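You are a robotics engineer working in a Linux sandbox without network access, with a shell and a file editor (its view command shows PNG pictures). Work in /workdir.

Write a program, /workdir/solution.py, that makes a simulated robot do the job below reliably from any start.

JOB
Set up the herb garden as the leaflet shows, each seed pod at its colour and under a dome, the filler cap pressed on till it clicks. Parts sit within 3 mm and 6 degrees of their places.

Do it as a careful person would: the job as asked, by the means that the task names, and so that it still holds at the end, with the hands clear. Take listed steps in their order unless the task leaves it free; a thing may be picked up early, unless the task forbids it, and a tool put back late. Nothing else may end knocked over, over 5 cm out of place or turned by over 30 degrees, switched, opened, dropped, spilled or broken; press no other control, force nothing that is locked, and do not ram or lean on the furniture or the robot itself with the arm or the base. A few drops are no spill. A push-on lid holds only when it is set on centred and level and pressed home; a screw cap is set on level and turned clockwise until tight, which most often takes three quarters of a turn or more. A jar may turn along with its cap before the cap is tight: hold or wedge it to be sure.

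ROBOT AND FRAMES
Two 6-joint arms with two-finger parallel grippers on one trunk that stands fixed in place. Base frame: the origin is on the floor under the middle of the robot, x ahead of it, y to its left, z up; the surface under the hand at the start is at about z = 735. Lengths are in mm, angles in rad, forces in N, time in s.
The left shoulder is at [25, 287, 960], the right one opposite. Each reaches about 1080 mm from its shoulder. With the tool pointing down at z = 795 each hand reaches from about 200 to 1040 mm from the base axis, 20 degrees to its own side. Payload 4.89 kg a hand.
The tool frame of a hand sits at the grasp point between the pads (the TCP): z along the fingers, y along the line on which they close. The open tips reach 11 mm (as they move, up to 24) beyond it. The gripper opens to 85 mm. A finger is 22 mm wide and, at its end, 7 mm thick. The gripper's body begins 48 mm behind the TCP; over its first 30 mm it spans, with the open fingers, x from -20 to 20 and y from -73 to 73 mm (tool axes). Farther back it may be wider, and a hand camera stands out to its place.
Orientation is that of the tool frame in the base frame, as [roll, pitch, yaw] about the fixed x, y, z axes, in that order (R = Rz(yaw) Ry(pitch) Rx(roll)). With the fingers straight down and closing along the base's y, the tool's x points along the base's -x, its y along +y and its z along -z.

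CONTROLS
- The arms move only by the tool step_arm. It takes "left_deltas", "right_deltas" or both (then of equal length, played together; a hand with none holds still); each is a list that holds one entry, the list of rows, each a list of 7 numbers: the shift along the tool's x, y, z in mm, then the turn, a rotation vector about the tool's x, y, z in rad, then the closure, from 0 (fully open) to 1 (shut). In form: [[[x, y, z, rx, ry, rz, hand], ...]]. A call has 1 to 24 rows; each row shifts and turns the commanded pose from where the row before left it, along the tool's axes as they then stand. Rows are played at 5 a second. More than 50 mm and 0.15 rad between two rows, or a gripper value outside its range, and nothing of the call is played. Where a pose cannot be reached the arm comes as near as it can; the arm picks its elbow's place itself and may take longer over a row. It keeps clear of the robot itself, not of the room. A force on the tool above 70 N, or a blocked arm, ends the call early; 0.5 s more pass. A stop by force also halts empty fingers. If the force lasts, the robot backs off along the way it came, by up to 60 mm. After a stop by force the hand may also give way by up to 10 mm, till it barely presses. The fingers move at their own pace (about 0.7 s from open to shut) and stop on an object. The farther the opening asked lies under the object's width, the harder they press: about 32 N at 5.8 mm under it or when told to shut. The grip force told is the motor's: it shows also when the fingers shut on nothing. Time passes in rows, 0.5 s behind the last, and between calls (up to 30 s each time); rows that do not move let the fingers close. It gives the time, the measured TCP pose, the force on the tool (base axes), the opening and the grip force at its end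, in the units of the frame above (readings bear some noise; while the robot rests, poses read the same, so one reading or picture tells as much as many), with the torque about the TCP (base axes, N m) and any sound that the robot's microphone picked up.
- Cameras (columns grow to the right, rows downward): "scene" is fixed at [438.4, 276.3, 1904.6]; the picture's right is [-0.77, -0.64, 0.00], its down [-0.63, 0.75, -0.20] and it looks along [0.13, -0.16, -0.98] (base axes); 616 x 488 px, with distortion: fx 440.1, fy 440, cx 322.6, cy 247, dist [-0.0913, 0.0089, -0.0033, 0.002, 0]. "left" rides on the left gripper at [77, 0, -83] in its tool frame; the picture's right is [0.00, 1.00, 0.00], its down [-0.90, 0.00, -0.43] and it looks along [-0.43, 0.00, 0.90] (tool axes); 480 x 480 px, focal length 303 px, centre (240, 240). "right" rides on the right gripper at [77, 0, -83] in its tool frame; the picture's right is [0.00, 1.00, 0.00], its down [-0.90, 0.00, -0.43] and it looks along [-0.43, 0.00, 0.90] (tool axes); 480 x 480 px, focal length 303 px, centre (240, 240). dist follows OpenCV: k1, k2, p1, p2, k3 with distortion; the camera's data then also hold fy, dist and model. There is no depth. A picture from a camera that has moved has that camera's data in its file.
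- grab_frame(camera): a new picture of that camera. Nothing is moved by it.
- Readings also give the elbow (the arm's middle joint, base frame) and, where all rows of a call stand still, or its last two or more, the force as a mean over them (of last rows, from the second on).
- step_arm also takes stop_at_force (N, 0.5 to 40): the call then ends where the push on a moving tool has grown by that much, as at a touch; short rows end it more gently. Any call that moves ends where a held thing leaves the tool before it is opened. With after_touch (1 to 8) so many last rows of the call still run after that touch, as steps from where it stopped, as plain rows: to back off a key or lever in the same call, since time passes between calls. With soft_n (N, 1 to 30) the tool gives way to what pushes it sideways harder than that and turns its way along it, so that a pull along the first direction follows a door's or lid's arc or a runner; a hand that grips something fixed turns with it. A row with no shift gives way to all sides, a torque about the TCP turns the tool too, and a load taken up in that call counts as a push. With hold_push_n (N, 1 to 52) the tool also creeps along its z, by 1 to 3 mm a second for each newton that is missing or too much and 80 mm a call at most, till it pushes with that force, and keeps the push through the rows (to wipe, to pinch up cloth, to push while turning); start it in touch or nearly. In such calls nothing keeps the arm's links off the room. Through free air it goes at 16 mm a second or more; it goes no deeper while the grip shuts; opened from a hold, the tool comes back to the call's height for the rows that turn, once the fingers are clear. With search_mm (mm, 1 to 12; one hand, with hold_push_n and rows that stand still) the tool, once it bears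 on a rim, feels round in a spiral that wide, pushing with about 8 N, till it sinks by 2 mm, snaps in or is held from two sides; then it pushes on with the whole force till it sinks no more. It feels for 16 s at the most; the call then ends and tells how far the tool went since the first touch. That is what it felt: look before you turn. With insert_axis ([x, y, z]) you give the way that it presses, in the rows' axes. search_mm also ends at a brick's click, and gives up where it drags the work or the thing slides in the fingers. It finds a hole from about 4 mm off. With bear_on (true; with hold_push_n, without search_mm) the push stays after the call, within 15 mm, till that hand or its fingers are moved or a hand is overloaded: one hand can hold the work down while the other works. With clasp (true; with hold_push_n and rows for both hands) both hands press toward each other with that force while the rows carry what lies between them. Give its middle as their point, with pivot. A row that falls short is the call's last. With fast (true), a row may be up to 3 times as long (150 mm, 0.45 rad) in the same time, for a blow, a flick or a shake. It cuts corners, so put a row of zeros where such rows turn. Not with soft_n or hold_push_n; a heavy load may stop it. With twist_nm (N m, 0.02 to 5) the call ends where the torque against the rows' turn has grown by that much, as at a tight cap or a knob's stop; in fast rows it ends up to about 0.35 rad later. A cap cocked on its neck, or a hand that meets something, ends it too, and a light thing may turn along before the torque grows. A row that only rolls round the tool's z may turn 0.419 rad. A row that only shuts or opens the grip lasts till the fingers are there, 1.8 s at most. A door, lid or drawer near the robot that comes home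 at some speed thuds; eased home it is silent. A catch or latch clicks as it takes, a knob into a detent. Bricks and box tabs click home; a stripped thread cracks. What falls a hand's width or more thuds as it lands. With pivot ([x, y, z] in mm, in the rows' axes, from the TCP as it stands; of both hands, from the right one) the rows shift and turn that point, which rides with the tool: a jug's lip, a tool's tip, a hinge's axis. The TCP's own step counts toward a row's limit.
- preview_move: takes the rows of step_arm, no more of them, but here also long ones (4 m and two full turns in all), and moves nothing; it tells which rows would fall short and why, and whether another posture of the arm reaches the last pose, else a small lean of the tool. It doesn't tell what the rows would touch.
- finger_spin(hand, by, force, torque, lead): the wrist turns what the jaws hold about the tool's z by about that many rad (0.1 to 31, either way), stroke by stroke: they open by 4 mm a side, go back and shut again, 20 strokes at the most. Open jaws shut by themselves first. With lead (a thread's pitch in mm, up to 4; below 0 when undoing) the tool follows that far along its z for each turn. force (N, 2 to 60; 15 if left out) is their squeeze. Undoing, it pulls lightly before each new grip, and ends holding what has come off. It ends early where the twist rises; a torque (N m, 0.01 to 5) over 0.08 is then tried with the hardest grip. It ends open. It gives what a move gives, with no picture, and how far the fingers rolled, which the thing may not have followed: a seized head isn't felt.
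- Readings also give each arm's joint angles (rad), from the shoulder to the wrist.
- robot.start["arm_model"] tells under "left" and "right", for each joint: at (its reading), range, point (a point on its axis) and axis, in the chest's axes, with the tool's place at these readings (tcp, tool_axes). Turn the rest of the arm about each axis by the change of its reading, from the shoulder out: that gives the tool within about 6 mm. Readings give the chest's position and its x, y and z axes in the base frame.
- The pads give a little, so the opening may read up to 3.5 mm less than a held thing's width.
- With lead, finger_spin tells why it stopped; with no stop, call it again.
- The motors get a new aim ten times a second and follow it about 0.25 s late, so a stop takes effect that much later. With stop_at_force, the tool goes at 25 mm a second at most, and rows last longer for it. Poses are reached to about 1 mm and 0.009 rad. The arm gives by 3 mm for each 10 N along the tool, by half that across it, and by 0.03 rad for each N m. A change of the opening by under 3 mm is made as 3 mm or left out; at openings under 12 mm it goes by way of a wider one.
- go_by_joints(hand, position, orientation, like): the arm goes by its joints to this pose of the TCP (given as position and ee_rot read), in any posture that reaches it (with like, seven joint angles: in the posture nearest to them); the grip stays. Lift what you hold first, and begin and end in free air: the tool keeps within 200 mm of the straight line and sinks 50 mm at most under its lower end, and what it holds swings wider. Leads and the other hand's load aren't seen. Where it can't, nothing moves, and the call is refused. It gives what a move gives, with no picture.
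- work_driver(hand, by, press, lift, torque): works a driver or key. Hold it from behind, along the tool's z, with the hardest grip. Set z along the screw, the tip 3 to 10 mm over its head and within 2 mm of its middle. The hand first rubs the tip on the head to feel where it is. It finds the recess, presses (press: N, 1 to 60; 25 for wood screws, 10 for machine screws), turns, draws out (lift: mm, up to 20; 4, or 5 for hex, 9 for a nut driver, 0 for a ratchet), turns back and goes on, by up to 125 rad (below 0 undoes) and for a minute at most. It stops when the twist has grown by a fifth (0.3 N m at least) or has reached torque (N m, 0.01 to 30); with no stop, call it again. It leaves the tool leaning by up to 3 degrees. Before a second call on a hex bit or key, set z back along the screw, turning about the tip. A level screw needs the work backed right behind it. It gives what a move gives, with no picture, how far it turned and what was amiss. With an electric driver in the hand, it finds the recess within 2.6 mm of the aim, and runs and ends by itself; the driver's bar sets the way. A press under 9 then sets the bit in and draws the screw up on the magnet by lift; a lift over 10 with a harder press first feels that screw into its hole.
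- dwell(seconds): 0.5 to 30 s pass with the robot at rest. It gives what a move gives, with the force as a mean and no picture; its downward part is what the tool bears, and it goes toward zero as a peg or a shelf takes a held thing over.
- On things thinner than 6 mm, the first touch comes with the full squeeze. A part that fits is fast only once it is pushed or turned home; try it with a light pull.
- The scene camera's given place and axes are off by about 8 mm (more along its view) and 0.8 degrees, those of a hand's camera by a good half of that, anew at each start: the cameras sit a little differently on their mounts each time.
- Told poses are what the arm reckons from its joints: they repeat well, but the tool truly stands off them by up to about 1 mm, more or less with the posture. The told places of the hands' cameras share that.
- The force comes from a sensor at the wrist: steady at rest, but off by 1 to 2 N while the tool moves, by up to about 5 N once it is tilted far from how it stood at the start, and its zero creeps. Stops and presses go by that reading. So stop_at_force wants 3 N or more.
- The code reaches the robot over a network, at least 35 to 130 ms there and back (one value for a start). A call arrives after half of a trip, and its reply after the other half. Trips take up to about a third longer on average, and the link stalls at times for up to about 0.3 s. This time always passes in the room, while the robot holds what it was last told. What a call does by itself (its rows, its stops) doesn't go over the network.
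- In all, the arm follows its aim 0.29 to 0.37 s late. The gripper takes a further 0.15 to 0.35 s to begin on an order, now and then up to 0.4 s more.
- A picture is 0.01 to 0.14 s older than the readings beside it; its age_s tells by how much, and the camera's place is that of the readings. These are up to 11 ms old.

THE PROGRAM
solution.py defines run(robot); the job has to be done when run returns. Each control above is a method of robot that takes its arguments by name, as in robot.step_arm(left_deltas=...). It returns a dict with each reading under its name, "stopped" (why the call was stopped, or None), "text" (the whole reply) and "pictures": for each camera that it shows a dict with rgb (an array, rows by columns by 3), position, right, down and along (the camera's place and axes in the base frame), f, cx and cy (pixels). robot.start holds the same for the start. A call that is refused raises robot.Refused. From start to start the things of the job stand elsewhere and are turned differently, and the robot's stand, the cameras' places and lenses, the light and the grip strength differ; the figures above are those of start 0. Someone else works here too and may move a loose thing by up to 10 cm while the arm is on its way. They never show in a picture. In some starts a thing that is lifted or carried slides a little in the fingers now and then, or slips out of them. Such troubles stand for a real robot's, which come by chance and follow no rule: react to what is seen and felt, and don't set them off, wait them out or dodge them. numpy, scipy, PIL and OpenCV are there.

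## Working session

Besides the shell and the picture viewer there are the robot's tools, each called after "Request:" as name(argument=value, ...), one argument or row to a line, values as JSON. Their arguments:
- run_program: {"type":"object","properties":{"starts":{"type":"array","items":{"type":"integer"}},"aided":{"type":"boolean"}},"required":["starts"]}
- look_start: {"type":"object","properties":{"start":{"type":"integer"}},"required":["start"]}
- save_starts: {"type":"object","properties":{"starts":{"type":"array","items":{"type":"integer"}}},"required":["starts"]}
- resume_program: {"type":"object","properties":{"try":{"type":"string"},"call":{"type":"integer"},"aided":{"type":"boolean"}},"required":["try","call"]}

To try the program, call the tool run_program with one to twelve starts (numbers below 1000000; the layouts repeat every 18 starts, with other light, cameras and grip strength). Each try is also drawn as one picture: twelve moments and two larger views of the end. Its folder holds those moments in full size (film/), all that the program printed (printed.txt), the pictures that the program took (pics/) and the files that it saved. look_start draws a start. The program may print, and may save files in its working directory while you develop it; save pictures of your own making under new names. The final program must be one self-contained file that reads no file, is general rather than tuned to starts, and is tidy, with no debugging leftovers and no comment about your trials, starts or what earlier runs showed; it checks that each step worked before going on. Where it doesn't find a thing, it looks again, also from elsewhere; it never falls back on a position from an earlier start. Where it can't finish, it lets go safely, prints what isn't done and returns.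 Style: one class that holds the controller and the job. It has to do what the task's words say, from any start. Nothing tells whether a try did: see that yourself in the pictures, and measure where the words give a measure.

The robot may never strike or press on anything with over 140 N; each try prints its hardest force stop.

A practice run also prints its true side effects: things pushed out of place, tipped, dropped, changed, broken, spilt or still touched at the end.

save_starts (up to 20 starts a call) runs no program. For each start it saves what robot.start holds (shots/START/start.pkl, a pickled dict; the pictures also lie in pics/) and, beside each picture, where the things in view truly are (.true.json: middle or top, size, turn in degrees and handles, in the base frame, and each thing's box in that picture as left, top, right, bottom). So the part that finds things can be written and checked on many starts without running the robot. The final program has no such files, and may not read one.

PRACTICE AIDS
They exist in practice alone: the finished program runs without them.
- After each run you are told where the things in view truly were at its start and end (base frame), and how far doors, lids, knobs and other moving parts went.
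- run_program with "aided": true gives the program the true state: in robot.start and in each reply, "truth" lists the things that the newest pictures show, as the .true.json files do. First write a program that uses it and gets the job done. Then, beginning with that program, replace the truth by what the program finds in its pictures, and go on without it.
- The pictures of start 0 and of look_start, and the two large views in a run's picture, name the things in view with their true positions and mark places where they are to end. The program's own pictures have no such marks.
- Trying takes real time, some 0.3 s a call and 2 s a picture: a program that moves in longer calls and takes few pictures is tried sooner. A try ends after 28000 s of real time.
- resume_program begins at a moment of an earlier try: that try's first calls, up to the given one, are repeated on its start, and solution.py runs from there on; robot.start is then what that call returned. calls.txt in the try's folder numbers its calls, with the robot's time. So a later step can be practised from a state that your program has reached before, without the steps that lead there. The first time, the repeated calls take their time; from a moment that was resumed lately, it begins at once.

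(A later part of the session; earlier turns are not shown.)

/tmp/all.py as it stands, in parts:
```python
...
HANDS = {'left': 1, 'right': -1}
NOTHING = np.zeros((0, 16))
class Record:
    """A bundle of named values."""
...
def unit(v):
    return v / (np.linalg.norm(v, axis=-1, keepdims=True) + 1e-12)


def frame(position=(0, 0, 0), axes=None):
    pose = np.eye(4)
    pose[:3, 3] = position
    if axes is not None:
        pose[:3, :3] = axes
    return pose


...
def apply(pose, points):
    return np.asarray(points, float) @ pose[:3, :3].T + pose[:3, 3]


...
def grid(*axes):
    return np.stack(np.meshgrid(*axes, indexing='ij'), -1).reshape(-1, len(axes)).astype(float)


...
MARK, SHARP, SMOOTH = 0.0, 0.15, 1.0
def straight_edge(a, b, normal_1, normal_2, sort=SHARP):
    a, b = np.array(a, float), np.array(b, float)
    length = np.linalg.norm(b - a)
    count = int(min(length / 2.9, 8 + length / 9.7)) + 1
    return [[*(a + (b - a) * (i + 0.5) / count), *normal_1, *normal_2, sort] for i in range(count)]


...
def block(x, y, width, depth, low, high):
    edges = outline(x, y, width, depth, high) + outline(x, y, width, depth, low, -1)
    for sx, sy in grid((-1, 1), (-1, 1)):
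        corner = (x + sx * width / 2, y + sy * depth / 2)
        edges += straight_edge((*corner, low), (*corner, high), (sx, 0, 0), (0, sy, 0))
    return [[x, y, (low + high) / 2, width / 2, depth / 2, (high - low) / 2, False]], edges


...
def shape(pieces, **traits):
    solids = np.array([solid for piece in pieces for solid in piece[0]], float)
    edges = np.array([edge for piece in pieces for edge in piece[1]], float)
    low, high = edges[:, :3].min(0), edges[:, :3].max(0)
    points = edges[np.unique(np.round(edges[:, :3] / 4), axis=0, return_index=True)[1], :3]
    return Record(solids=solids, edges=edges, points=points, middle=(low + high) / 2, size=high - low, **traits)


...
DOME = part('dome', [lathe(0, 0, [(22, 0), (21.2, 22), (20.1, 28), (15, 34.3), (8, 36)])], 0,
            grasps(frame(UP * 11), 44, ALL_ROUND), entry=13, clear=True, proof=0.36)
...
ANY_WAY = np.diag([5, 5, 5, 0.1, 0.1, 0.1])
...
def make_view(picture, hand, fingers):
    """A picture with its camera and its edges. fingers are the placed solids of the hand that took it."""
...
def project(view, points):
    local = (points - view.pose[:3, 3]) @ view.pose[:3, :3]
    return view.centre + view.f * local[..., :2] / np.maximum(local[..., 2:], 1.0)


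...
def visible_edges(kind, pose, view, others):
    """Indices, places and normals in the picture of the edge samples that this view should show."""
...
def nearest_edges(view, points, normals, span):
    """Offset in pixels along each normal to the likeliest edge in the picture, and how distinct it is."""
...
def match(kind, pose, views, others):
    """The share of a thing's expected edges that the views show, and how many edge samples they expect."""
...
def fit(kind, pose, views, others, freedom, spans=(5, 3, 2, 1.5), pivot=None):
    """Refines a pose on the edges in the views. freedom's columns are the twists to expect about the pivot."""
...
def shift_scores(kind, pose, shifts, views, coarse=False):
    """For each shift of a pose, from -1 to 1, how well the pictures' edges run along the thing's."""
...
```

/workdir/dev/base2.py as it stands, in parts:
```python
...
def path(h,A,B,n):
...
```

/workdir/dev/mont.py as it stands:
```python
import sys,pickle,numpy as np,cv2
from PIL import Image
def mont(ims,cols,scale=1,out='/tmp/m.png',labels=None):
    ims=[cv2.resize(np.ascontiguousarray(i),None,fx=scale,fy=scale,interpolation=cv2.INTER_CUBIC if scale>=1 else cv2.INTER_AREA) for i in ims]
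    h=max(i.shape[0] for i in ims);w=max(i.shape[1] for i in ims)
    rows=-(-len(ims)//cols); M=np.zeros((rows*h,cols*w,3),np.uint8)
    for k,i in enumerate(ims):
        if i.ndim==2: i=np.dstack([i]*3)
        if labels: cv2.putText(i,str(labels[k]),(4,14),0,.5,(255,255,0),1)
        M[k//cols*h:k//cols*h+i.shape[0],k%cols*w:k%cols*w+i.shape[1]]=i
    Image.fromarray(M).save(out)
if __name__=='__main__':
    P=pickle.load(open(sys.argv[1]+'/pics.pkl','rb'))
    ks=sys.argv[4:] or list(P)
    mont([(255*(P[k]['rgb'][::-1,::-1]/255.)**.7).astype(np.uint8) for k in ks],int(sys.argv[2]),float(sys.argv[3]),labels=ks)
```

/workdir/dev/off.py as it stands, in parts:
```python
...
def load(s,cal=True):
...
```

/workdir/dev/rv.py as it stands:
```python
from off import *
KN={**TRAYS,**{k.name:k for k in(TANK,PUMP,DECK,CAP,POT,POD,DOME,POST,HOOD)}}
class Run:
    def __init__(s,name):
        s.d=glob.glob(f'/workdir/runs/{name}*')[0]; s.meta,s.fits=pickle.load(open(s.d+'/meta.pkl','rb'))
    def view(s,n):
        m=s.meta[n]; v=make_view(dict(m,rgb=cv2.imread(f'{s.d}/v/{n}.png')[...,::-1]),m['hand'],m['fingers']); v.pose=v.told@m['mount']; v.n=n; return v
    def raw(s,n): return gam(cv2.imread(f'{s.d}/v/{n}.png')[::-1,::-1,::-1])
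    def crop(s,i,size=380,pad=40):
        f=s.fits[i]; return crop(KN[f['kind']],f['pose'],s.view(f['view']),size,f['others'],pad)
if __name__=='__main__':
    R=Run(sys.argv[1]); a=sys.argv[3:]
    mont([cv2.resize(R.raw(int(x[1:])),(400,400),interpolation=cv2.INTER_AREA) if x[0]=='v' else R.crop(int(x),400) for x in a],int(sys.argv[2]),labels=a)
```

View /tmp/m.png

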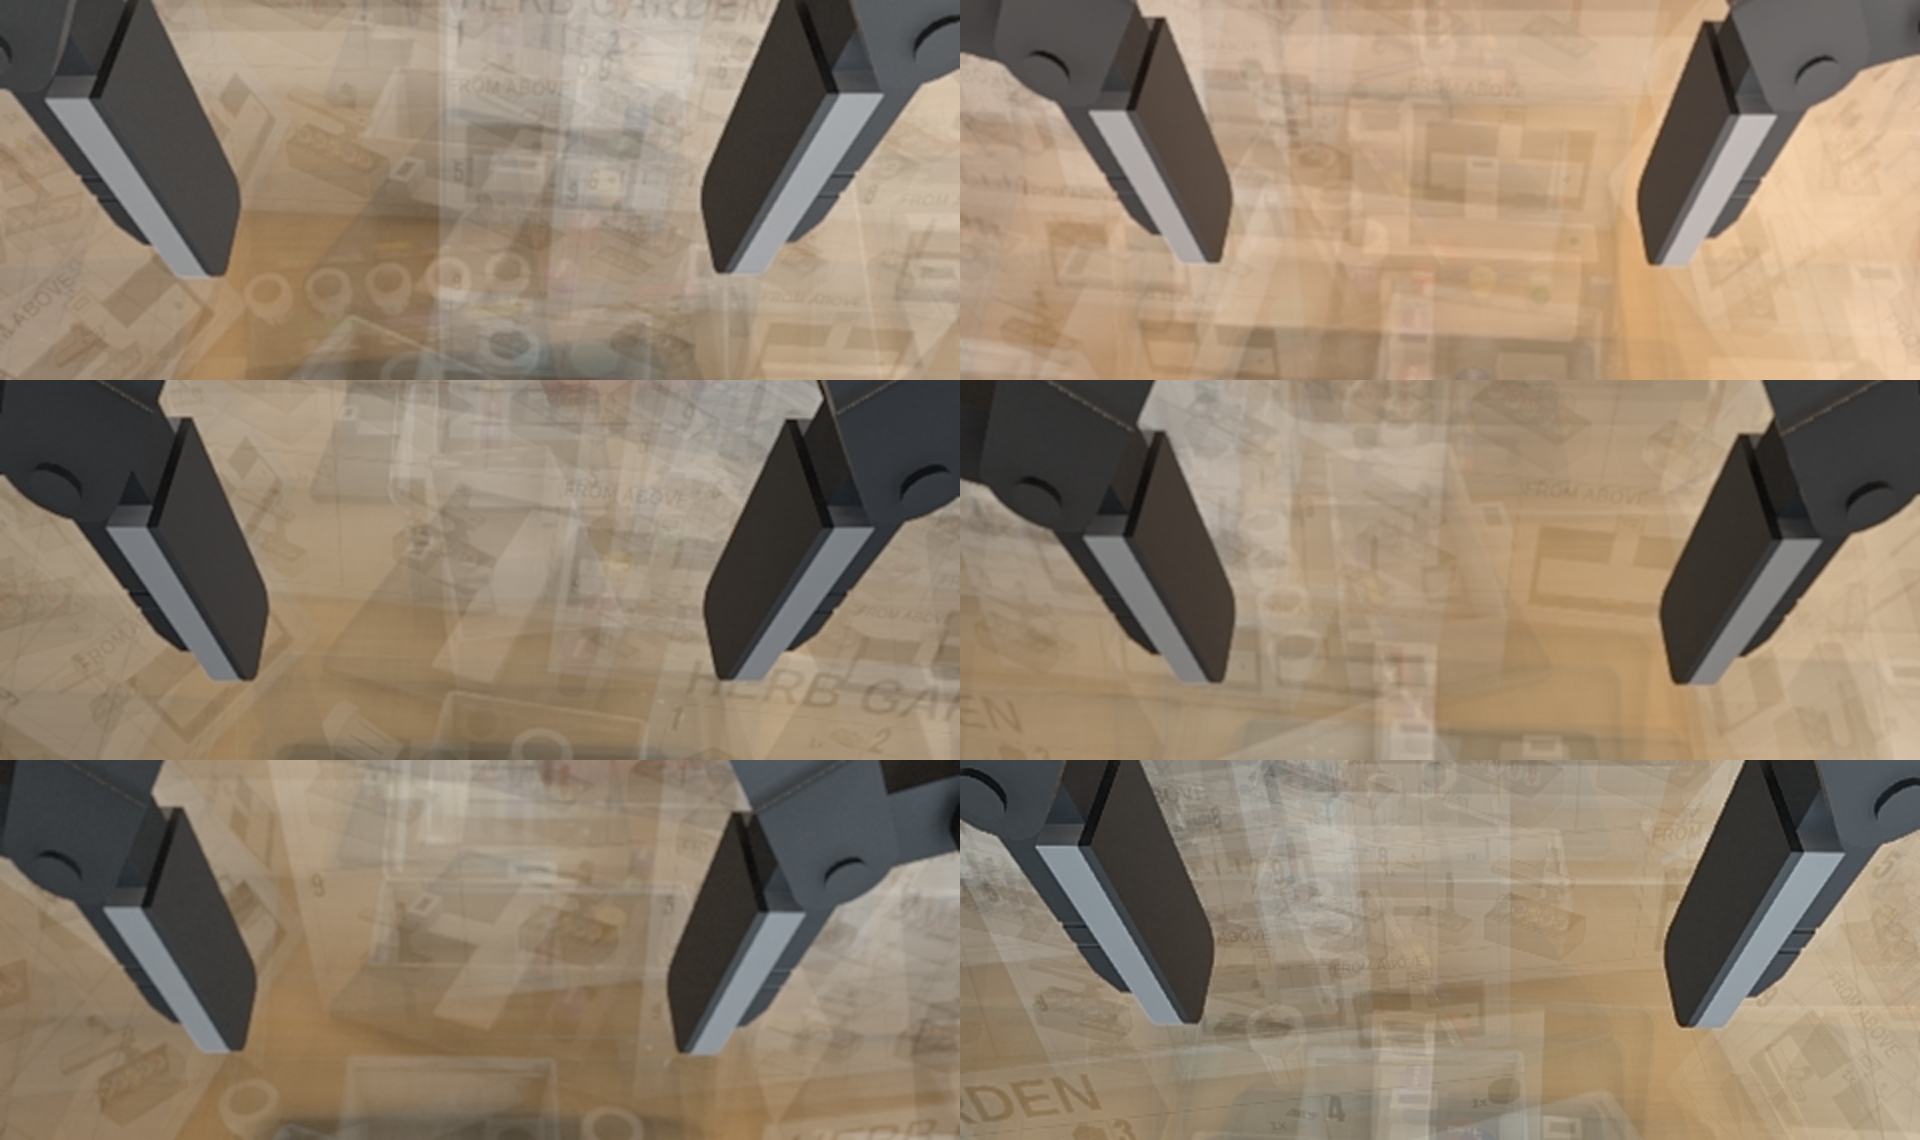

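```bash
cd /workdir/dev; cat > f2.py <<'E'
from off import *
f='/tmp/avg.pkl'
if not os.path.exists(f):
    A=[]
    for s in range(13):
        W,_,_=load(s); C=pickle.load(open(f'/tmp/cal{s}.pkl','rb')); P=pickle.load(open(f'/workdir/runs/{"005" if s==0 else "006"}_start{s}/pics.pkl','rb'))
        for h in HANDS:
            K=[k for k,v in W.items() if v.hand==h]
            rel=np.array([inv(P[k]['tcp'])@W[k].told for k in K])
            A.append((s,h,np.mean([W[k].rgb for k in K],0).astype(np.float32),rel.mean(0),C[h][0],np.mean([P[k]['width'] for k in K])))
    pickle.dump(A,open(f,'wb'))
A=pickle.load(open(f,'rb'))
if __name__=='__main__':
  print(np.mean([a[3] for a in A],0).round(4).tolist(), np.std([a[3] for a in A],0).round(3).tolist(),[round(a[5],2) for a in A[:6]])
  M=np.array([np.r_[a[4][:3,3],np.degrees(Rotation.from_matrix(a[4][:3,:3]).as_rotvec())] for a in A]); print(M.mean(0),M.std(0))
E
python f2.py
```

```text
[[-0.0001, -0.9027, -0.4304, 77.3214], [1.0, -0.0001, -0.0001, 0.4518], [0.0, -0.4304, 0.9027, -83.3856], [0.0, 0.0, 0.0, 1.0]] [[0.001, 0.0, 0.0, 0.134], [0.0, 0.001, 0.001, 0.211], [0.001, 0.0, 0.0, 0.35], [0.0, 0.0, 0.0, 0.0]] [np.float64(85.3), np.float64(85.3), np.float64(85.2), np.float64(85.2), np.float64(85.1), np.float64(85.1)]
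[ 0.03  0.14  1.27 -0.04 -0.11 -0.09] [2.63 2.91 5.28 0.25 0.33 0.22]
```

```bash
cd /workdir/dev; cat > f3.py <<'E'
from f2 import *
C0=frame((77.3,0.45,-83.4),Rotation.from_matrix(np.array([[0,-0.9027,-0.4304],[1,0,0],[0,-0.4304,0.9027]])).as_matrix())
def pads(a=1.4,b=7.6,zb=-26.5,zt=11,hx=11,w=42.6,zs=-26.5,zr=8):
    E=[];G=[]
    for s in(-1,1):
        for g,(p,q,n1,n2) in enumerate([((hx,s*(w+a),zb+1),(hx,s*(w+a),zt-5),(1,0,0),(1,-s,0)),
            ((hx,s*(w+b),zb+1),(hx,s*(w+b),zt-5),(1,0,0),(1,s,0)),
            ((hx,s*(w+a+1),zb),(hx,s*(w+b-1),zb),(1,0,0),(1,0,-1)),
            ((hx,s*(w+a+1),zr),(hx,s*(w+b-1),zr),(1,0,0),(1,0,1)),
            ((-hx,s*w,zb+1),(-hx,s*w,zt-5),(0,-s,0),(1,-s,0)),
            ((-hx+5,s*w,zt),(hx-5,s*w,zt),(0,-s,0),(0,-s,-1)),
            ((-hx+1,s*w,zs),(hx-1,s*w,zs),(0,-s,0),(0,-s,-1))]):
            e=straight_edge(p,q,n1,unit(np.array(n2,float)),MARK); E+=e; G+=[g]*len(e)
    k=shape([(block(0,0,1,1,0,1)[0],E)]); k.group=np.array(G); return k
def mk(a):
    s,h,rgb,rel,mount,w=a
    v=make_view(dict(rgb=rgb,position=rel[:3,3],right=rel[:3,0],down=rel[:3,1],along=rel[:3,2],f=303.2,cx=240,cy=240),h,NOTHING); v.pose=v.told@mount; return v
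if __name__=='__main__':
  V=[mk(a) for a in A]; k=pads(); sh=grid(*[np.arange(-8,8.1,.7)]*3); Ps=[]
  for v in V:
    sc=shift_scores(k,frame(),sh,[v]); p=fit(k,frame(sh[sc.argmax()]),[v],NOTHING,ANY_WAY[:,:3],(3,2,1.5)); Ps.append(p)
    print(p[:3,3],round(sc.max(),2),np.array(match(k,p,[v],NOTHING)),end=' | ')
  print(); T=np.array([p[:3,3] for p in Ps]); print(T.mean(0),T.std(0))
  R=[]
  for v,p in zip(V,Ps):
    i,pt,n=visible_edges(k,p,v,NOTHING); o,d=nearest_edges(v,pt,n,3); R+=[np.c_[k.group[i],np.sign(k.edges[i,1]),o,d]]
  R=np.vstack(R)
  for g in range(7): print(g,[ (R[m,2].mean().round(2),R[m,2].std().round(2),R[m,3].mean().round(2)) for s in(-1,1) for m in[(R[:,0]==g)&(R[:,1]==s)]])
  cv2.imwrite('/tmp/m.png',np.vstack([crop(k,Ps[i],V[i],1400,pad=20)[450:950] for i in (0,7)])[...,::-1]); pickle.dump(Ps,open('/tmp/Ps.pkl','wb'))
E
python f3.py
```

```text
[ 0.18 -0.49  0.5 ] 0.64 [ 0.69 98.  ] | [-0.2  -0.23 -0.47] 0.73 [ 0.69 98.  ] | [0.46 0.13 0.46] 0.63 [ 0.7 98. ] | [ 0.32 -0.37 -0.13] 0.65 [ 0.69 98.  ] | [ 0.37 -0.14  0.39] 0.65 [ 0.69 98.  ] | [ 0.32 -0.7   0.46] 0.59 [ 0.7 98. ] | [ 1.42  0.6  -0.35] 0.67 [ 0.69 98.  ] | [ 0.14  0.15 -0.09] 0.68 [ 0.68 98.  ] | [0.05 0.16 0.07] 0.61 [ 0.68 98.  ] | [-0.37 -0.21 -0.49] 0.67 [ 0.69 98.  ] | [ 0.32 -0.37  0.21] 0.66 [ 0.7 98. ] | [-0.46 -0.54  0.43] 0.64 [ 0.7 98. ] | [-0.56  0.62  0.04] 0.63 [ 0.68 98.  ] | [-0.03 -0.26  0.88] 0.71 [ 0.67 98.  ] | [-0.22  0.65 -0.34] 0.69 [ 0.7 98. ] | [ 0.37  0.34 -0.25] 0.64 [ 0.71 98.  ] | [-0.05  0.47  0.32] 0.68 [ 0.69 98.  ] | [ 0.46  0.45 -0.6 ] 0.7 [ 0.66 98.  ] | [ 0.72 -0.1   0.48] 0.59 [ 0.7 98. ] | [-0.34 -0.33 -0.08] 0.61 [ 0.71 98.  ] | [ 0.12 -0.3   0.57] 0.67 [ 0.72 98.  ] | [-0.15  0.05 -0.6 ] 0.64 [ 0.66 98.  ] | [ 0.63 -0.32  0.59] 0.69 [ 0.68 98.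  ] | [0.1  0.37 0.  ] 0.68 [ 0.7 98. ] | [0.6  0.12 0.06] 0.63 [ 0.67 98.  ] | [ 0.55 -0.62 -0.42] 0.59 [ 0.7 98. ] | 
[ 0.18 -0.03  0.06] [0.43 0.4  0.41]
0 [(np.float64(0.03), np.float64(0.08), np.float64(0.99)), (np.float64(0.03), np.float64(0.07), np.float64(0.99))]
1 [(np.float64(-2.56), np.float64(1.14), np.float64(0.81)), (np.float64(-2.71), np.float64(0.78), np.float64(0.82))]
2 [(np.float64(0.4), np.float64(0.27), np.float64(0.99)), (np.float64(0.31), np.float64(0.21), np.float64(0.98))]
3 [(np.float64(-1.01), np.float64(0.39), np.float64(0.91)), (np.float64(-0.85), np.float64(0.65), np.float64(0.87))]
4 [(np.float64(0.19), np.float64(0.15), np.float64(0.99)), (np.float64(0.18), np.float64(0.16), np.float64(0.99))]
5 [(np.float64(0.29), np.float64(0.16), np.float64(0.99)), (np.float64(0.26), np.float64(0.14), np.float64(0.98))]
6 [(np.float64(-0.59), np.float64(1.03), np.float64(0.76)), (np.float64(-0.5), np.float64(1.0), np.float64(0.84))]
```

View /tmp/m.png

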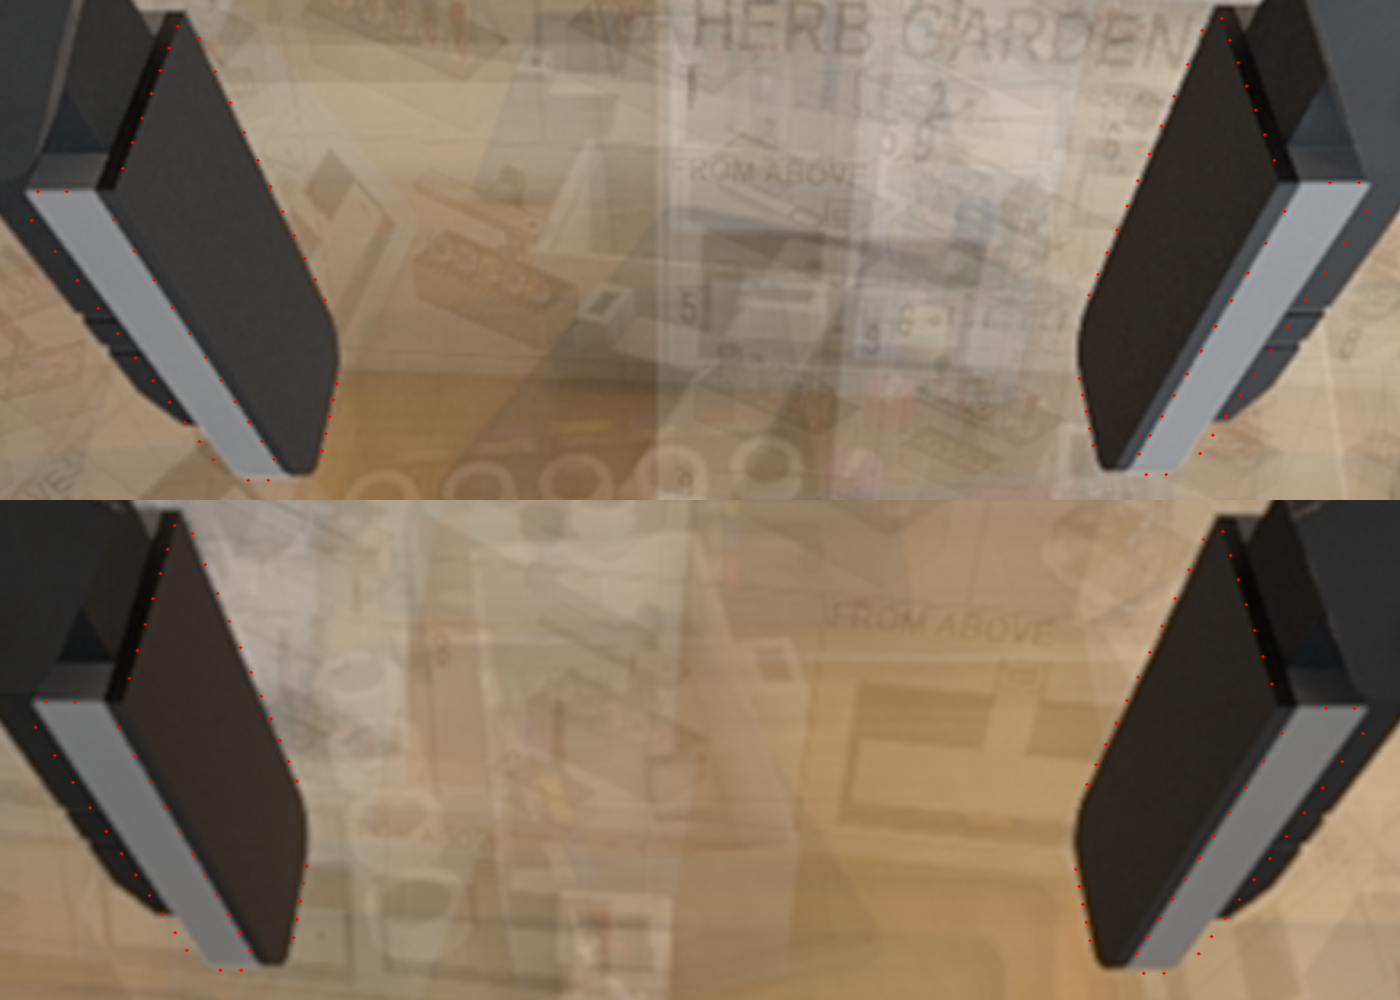

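```bash
cd /workdir/dev; cat > f4.py <<'E'
from f3 import *
V=[mk(a) for a in A]; Ps=pickle.load(open('/tmp/Ps.pkl','rb'))
names=['a','b','zb','zr','w','zt']; x=dict(a=1.4,b=6.7,zb=-26.5,zr=7.5,w=42.6,zt=11)
for it in range(3):
    k=pads(**x); Ps=[fit(k,p,[v],NOTHING,ANY_WAY[:,:3],(1.5,1.5)) for v,p in zip(V,Ps)]
    obs=[]
    for v,p in zip(V,Ps):
        i,pt,n=visible_edges(k,p,v,NOTHING); o,d=nearest_edges(v,pt,n,2); m=(k.group[i]<6)&(d>.7); obs.append((i[m],(project(v,pt)+o[:,None]*n)[m],n[m]))
    def res(z):
        kk=pads(**dict(zip(names,z[:6]))) ; T=z[6:].reshape(-1,3)
        if len(kk.edges)!=len(k.edges): return np.full(N,9.)
        return np.concatenate([((project(v,kk.edges[i,:3]+t)-uv)*n).sum(1) for v,t,(i,uv,n) in zip(V,T,obs)]+[T.ravel()*.15/.4])
    z0=np.r_[[x[n] for n in names],np.ravel([p[:3,3] for p in Ps])]; N=len(res(z0))
    r=least_squares(res,z0,loss='soft_l1',f_scale=.3); x=dict(zip(names,r.x[:6])); Ps=[frame(t) for t in r.x[6:].reshape(-1,3)]
    print({a:round(b,2) for a,b in x.items()},r.fun.std(),r.x[6:].reshape(-1,3).mean(0),r.x[6:].reshape(-1,3).std(0))
k=pads(**x); k.edges=k.edges[k.group<6]
D=[]
for v,p in zip(V,Ps):
    q=fit(k,p,[v],NOTHING,ANY_WAY,(1.5,1.5)); D.append(np.r_[apply(q,(0,0,-8))-apply(p,(0,0,-8)),np.degrees(Rotation.from_matrix(q[:3,:3]).as_rotvec())])
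print(np.mean(D,0),np.std(D,0))
E
python f4.py
```

```text
{'a': np.float64(1.36), 'b': np.float64(6.54), 'zb': np.float64(-26.36), 'zr': np.float64(7.76), 'w': np.float64(42.77), 'zt': np.float64(11.21)} 0.18867257538499127 [-0.04 -0.03 -0.  ] [0.42 0.4  0.44]
{'a': np.float64(1.36), 'b': np.float64(6.54), 'zb': np.float64(-26.37), 'zr': np.float64(7.75), 'w': np.float64(42.77), 'zt': np.float64(11.2)} 0.185896185696607 [-0.03 -0.03 -0.  ] [0.42 0.4  0.44]
{'a': np.float64(1.36), 'b': np.float64(6.54), 'zb': np.float64(-26.37), 'zr': np.float64(7.73), 'w': np.float64(42.77), 'zt': np.float64(11.19)} 0.1867935248800037 [-0.02 -0.03 -0.  ] [0.42 0.4  0.44]
[-0.    0.   -0.01  0.02 -0.04  0.  ] [0.01 0.02 0.03 0.06 0.15 0.06]
```

```bash
cd /workdir/dev; cat > f5.py <<'E'
from rv import *
R=Run('008')
C0=frame((77.3,0.45,-83.4),Rotation.from_matrix(np.array([[0,-0.9027,-0.4304],[1,0,0],[0,-0.4304,0.9027]])).as_matrix())
out=[]
for n,m in enumerate(R.meta):
    told=frame(m['position'],Rotation.from_matrix(np.stack([m['right'],m['down'],m['along']],1)).as_matrix())
    T=told@inv(C0); d=T[:3,3]-m['aim'][:3,3]; r=Rotation.from_matrix(T[:3,:3]@m['aim'][:3,:3].T).as_rotvec()*1000
    out.append(f"{n}{m['hand'][0]} {d[0]:.1f},{d[1]:.1f},{d[2]:.1f} r{r[0]:.0f},{r[1]:.0f},{r[2]:.0f}")
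for i in range(0,len(out),5): print(' | '.join(out[i:i+5]))
E
python f5.py; grep -v '^   \*' ../runs/008_start6/log.txt | grep -A9 'step 1[3-9] ' | grep -v 'stop:' | cut -c1-130 | head -64
```

```text
0l -0.2,-0.5,-0.5 r1,-2,-1 | 1l -0.3,0.5,-0.0 r-2,-4,-1 | 2l -0.2,0.1,0.2 r5,0,-5 | 3l 0.3,0.3,-0.6 r0,-1,-3 | 4l 0.2,-0.6,0.4 r-0,-2,-1
5l 0.2,-0.4,-0.1 r3,-5,-1 | 6l 0.0,-0.3,-0.3 r2,0,-4 | 7r -0.2,0.3,0.9 r1,-3,-3 | 8r -0.1,-0.3,0.5 r1,-3,-3 | 9r -0.4,0.6,0.9 r2,-0,-3
10r -0.2,-0.3,0.5 r-1,-4,3 | 11r 0.1,0.3,0.9 r1,-2,-4 | 12r -0.0,-0.3,0.6 r0,0,-3 | 13r -0.8,0.2,0.8 r1,2,-1 | 14r 0.4,0.3,0.6 r-2,-2,1
15r 0.6,0.3,1.1 r4,-4,-5 | 16r 0.7,-0.3,0.4 r-1,-5,-1 | 17l -0.2,-0.2,0.2 r-1,-1,-1 | 18l -0.5,0.0,-0.1 r-1,-1,-3 | 19l -0.3,0.1,-0.0 r-2,-1,-7
20l 0.1,-0.3,0.3 r1,1,-2 | 21l -0.2,-0.8,-0.1 r-1,-1,-1 | 22l -0.3,0.6,-0.5 r1,-1,-0 | 23l 0.1,0.8,-0.3 r-1,1,-4 | 24l -0.3,0.3,-0.4 r4,-5,2
25l -0.2,-0.1,-0.5 r-2,1,0 | 26l -0.3,0.3,-0.1 r3,0,-3 | 27l -0.0,0.5,-0.6 r-0,-1,-1 | 28l -0.2,-0.1,0.6 r0,-1,0 | 29l -0.1,-0.0,0.3 r2,2,2
30l -0.1,0.0,0.3 r6,-4,3 | 31l -0.8,0.1,0.8 r3,-4,4 | 32l -1.5,-0.3,1.2 r0,-3,-0 | 33l -0.1,0.5,0.9 r1,-1,3 | 34l -0.1,-0.2,-0.6 r1,0,-1
35l -0.4,-0.4,-0.6 r4,-1,-3 | 36l -0.6,0.1,-0.8 r4,-0,1 | 37l -0.5,-0.1,-0.0 r0,-1,0 | 38l -0.4,0.0,-0.1 r2,-3,4 | 39l -0.4,0.1,-0.4 r1,1,-3
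40l -0.2,-0.5,-0.3 r1,-0,-1 | 41l -1.2,-0.5,0.0 r2,-3,-1 | 42l -0.2,-0.5,-0.0 r3,1,7 | 43l -0.6,0.4,-0.3 r1,0,-2 | 44l 0.5,0.2,-1.1 r-1,-1,-4
45l -1.2,0.4,-0.2 r-0,-1,-4 | 46l -0.3,0.4,-0.9 r1,-1,-0 | 47l -0.2,0.0,-0.8 r2,-6,-6 | 48l 0.0,-0.4,-1.0 r-4,-1,-4 | 49l -0.3,0.2,-0.6 r1,-1,-0
50l -0.2,-0.0,0.3 r5,-2,-2 | 51l 0.5,0.5,-1.2 r4,2,2 | 52l -0.6,-0.1,-0.3 r1,-2,-2 | 53l -1.0,-0.4,-0.8 r1,-7,-4 | 54l -0.9,-0.3,-0.4 r3,-11,-3
55l -1.0,-1.0,0.8 r5,-5,-7 | 56r 1.0,0.4,1.1 r1,-1,-5 | 57r 3.0,0.1,1.5 r2,-2,-4 | 58r 0.4,-0.1,0.4 r2,-0,-0 | 59r 0.6,0.0,0.6 r2,-2,-3
60r 0.3,0.2,-0.3 r-0,-1,-3 | 61r -0.0,0.0,0.2 r1,0,-0 | 62r 0.9,0.5,-0.2 r2,-1,2 | 63r -0.7,0.1,-0.2 r1,4,5 | 64r -0.8,0.7,0.4 r1,-1,-0
65r -1.4,0.3,-0.0 r1,-7,1 | 66r -0.8,0.2,-0.0 r-1,-9,-7 | 67r 0.4,-0.5,-0.0 r0,-2,-1 | 68r 1.8,-0.3,0.1 r-2,-2,4 | 69r 0.4,-0.4,0.2 r2,0,3
70r 0.7,-0.0,-0.1 r-1,-1,-0 | 71r -0.1,0.5,-0.2 r-3,1,0 | 72r -0.1,0.1,0.7 r-1,2,0 | 73r 0.2,0.5,-0.1 r2,-1,-0 | 74r 0.4,-0.1,1.6 r-2,3,3
75r 0.2,0.6,-0.1 r-2,3,-3 | 76r -0.4,-0.5,1.0 r1,-1,-1 | 77r 0.8,-0.6,0.1 r3,-9,6 | 78r -1.0,-0.2,1.2 r2,-6,6 | 79r -0.7,-0.6,-0.0 r1,-2,-2
80r -2.5,-0.3,-0.1 r1,-1,-4 | 81r -1.0,-0.6,-0.3 r2,1,-3 | 82r -0.6,-0.1,0.5 r2,-1,-0 | 83r -0.2,0.7,0.2 r5,-7,1 | 84r -0.5,0.7,1.1 r1,-2,-6
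85r -0.8,-0.3,0.6 r-0,-0,-1 | 86r 1.0,-0.8,0.8 r1,-3,7 | 87r 0.1,0.3,0.3 r-2,1,8 | 88r 0.1,-0.6,0.5 r1,1,-1 | 89r -0.4,-0.6,0.5 r3,-1,-4
90r -0.2,-0.9,0.6 r1,-1,-5 | 91r 0.4,-1.0,0.6 r4,-4,-4 | 92l -0.1,-0.6,0.0 r3,-5,-4 | 93l -0.3,-1.2,-0.9 r6,-3,-5 | 94l -1.0,0.6,-0.3 r1,-1,-0
95l -1.3,-0.4,-0.6 r-2,-2,4 | 96l -1.4,0.4,-1.1 r-2,-0,3 | 97l -1.5,0.8,-0.2 r-2,-4,4 | 98r -2.1,0.3,1.4 r4,-1,3 | 99r -2.5,-0.0,1.3 r6,-2,-1
100r -1.1,0.6,0.2 r1,-1,-1 | 101r -0.6,0.6,0.3 r-2,-5,5 | 102r -0.8,1.2,0.5 r-2,-5,2 | 103r -0.8,0.9,-0.4 r-2,-4,0
== step 13 dome call 260 t=580 real=708 cpu=46
   plan dome(508.7,-370.5,739.0 y-1.8 t0.0)  right c5 (2,4) w44 o60/60 lean 12/14
   confirm#65 dome v74 0.58/64 d=[-0.4 -0.9  0.1] r=[0.2 0.  1. ]
   grip 43.2 38.1 [ 0.1 -0.1  0.4]
   carried 43.2 38.4 [ 0.1 -0.2 -0.9]
   held6#66 dome v75 0.35/46 d=[ 0.9 -0.   1.3] r=[ 1.8 -3.7 -0.8]
   held3#67 dome v75 0.26/50 d=[ 1.6 -1.1 -0.4] r=[0.1 0.  0.4]
   base#68 net pot v75 0.65/76 d=[ 1.3 -0.  -0.3] r=[0. 0. 0.]
   touch at 9.0 [ 0.2 -0.1 -0.9] 
--
== step 14 dome call 273 t=607 real=745 cpu=47
   plan dome(471.4,-315.7,739.0 y1.3 t0.0)  right c2 (1,1) w44 o60/60 lean 0/3
   confirm#70 dome v77 0.42/58 d=[-1.6 -0.9  0. ] r=[-0.   0.  -0.6]
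   grip 43.2 37.5 [-0.7 -0.1  3.5]
   carried 43.2 37.8 [ 0.2 -0.2  0.2]
   held6#71 dome v78 0.49/51 d=[-2.1  0.4  3. ] r=[-0.8 -2.8  0.9]
   held3#72 dome v78 0.37/48 d=[ 2.2  0.5 -0. ] r=[-0.  -0.  -0.3]
   base#73 net pot v78 0.63/65 d=[ 0.3 -0.1  0. ] r=[0.  0.  0.5]
   touch at 16.0 [0.1 2.  1.5] 
--
== step 15 dome call 286 t=633 real=785 cpu=47
   plan dome(508.9,-263.5,739.0 y-0.6 t0.0)  right c2 (1,1) w44 o60/60 lean 0/3
   confirm#75 dome v80 0.47/58 d=[-0.3 -0.6  0. ] r=[0.  0.  0.2]
   grip 43.2 38.3 [ 0.1 -0.8  3.5]
   carried 43.2 38.2 [ 0.1 -0.4 -0.3]
   held6#76 dome v81 0.41/52 d=[-1.4  0.8  1.9] r=[ 0.9  1.2 -1.4]
   held3#77 dome v81 0.40/50 d=[ 1.   1.3 -0.1] r=[-0.  -0.  -0.3]
   base#78 net pot v81 0.62/62 d=[ 2.4 -1.1  0. ] r=[0.  0.  0.2]
   touch at 6.0 [ 0.   0.1 -0.1] 
--
== step 16 dome call 299 t=659 real=822 cpu=48
   plan dome(508.8,-158.4,739.0 y-1.0 t0.0)  right c2 (1,1) w44 o60/60 lean 0/3
   confirm#80 dome v83 0.54/58 d=[-0.3  0.3  0. ] r=[0.  0.  1.8]
   grip 42.5 37.4 [-0.2 -0.3  0.2]
   carried 42.5 37.6 [0.  0.  0.1]
   held6#81 dome v84 0.56/40 d=[-0.8  0.1  2.1] r=[-1.5 -1.6  0.1]
   held3#82 dome v84 0.42/39 d=[ 1.8  0.1 -0. ] r=[-0.  -0.  -0.2]
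   base#83 net pot v84 0.65/60 d=[ 0.8 -1.   0. ] r=[0.  0.  0.4]
   touch at -0.1 [-0.1  0.   0.6] 
--
== step 17 dome call 312 t=686 real=861 cpu=49
   plan dome(472.3,-211.8,739.0 y-2.6 t0.0)  right c1 (1,1) w44 o60/60 lean 0/3
   confirm#85 dome v86 0.53/58 d=[-0.2 -1.   0. ] r=[0.  0.  1.5]
   grip 42.5 36.7 [-0.4 -0.5  3.6]
   carried 42.5 37.5 [-0.1  0.2 -0.6]
   held6#86 dome v87 0.62/43 d=[ 3.3  0.  -0.4] r=[ 4.5 -2.1 -0.2]
   held3#87 dome v87 0.54/38 d=[ 2.9  0.1 -0.1] r=[-0. -0. -0.]
   base#88 net pot v87 0.19/76 d=[-0.3  0.4 -0. ] r=[0.  0.  0.2]
   touch at 2.0 [ 0.4 -0.4  0.5] 
--
== step 18 lamp post call 331 t=722 real=905 cpu=50
   plan lamp post(506.9,459.0,739.0 y79.7 t0.0)  left c2 (1,1) w30 o46/46 lean 0/0
   confirm#90 lamp post v92 0.64/123 d=[-0.2 -0.   0. ] r=[0. 0. 1.]
   grip 30.1 39.2 [-0.6 -0.5 -0.1]
   carried 30.1 39.5 [-0.3 -0.9 -1.4]
   held6#91 lamp post v93 0.63/101 d=[ 0.6 -0.9  1.5] r=[-0.3  0.6  7.2]
   held3#92 lamp post v93 0.53/97 d=[ 0.9 -0.8 -0. ] r=[0.  0.  5.8]
   base#93 tank v93 0.59/207 d=[-0.9 -0.1  0. ] r=[0.  0.  0.1]
   touch at 16.7 [-0.3 -0.7  0.3] 
--
== step 19 lamp hood call 352 t=772 real=986 cpu=51
   plan lamp hood(739.5,-264.2,739.0 y-90.0 t0.0)  right c5 (3,3) w33 o49/49 lean 0/0
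   confirm#95 lamp hood v98 0.78/256 d=[-0.  -0.5  0. ] r=[-0.  0. -0.]
   grip 32.4 39.5 [0.  0.2 0. ]
```

```bash
cd /workdir/dev; cat > f6.py <<'E'
from rv import *
R=Run('008'); ims=[]
for i in (70,75,85,72,82,87):
    f=R.fits[i]; v=R.view(f['view']); v.rgb=np.clip((v.rgb-15)*1.25,0,255); k=Record(**vars(DOME)); 
    ims.append(crop(DOME,f['pose'],v,560,f['others'],26))
mont(ims,3)
E
python f6.py
```

```text
(no output)
```

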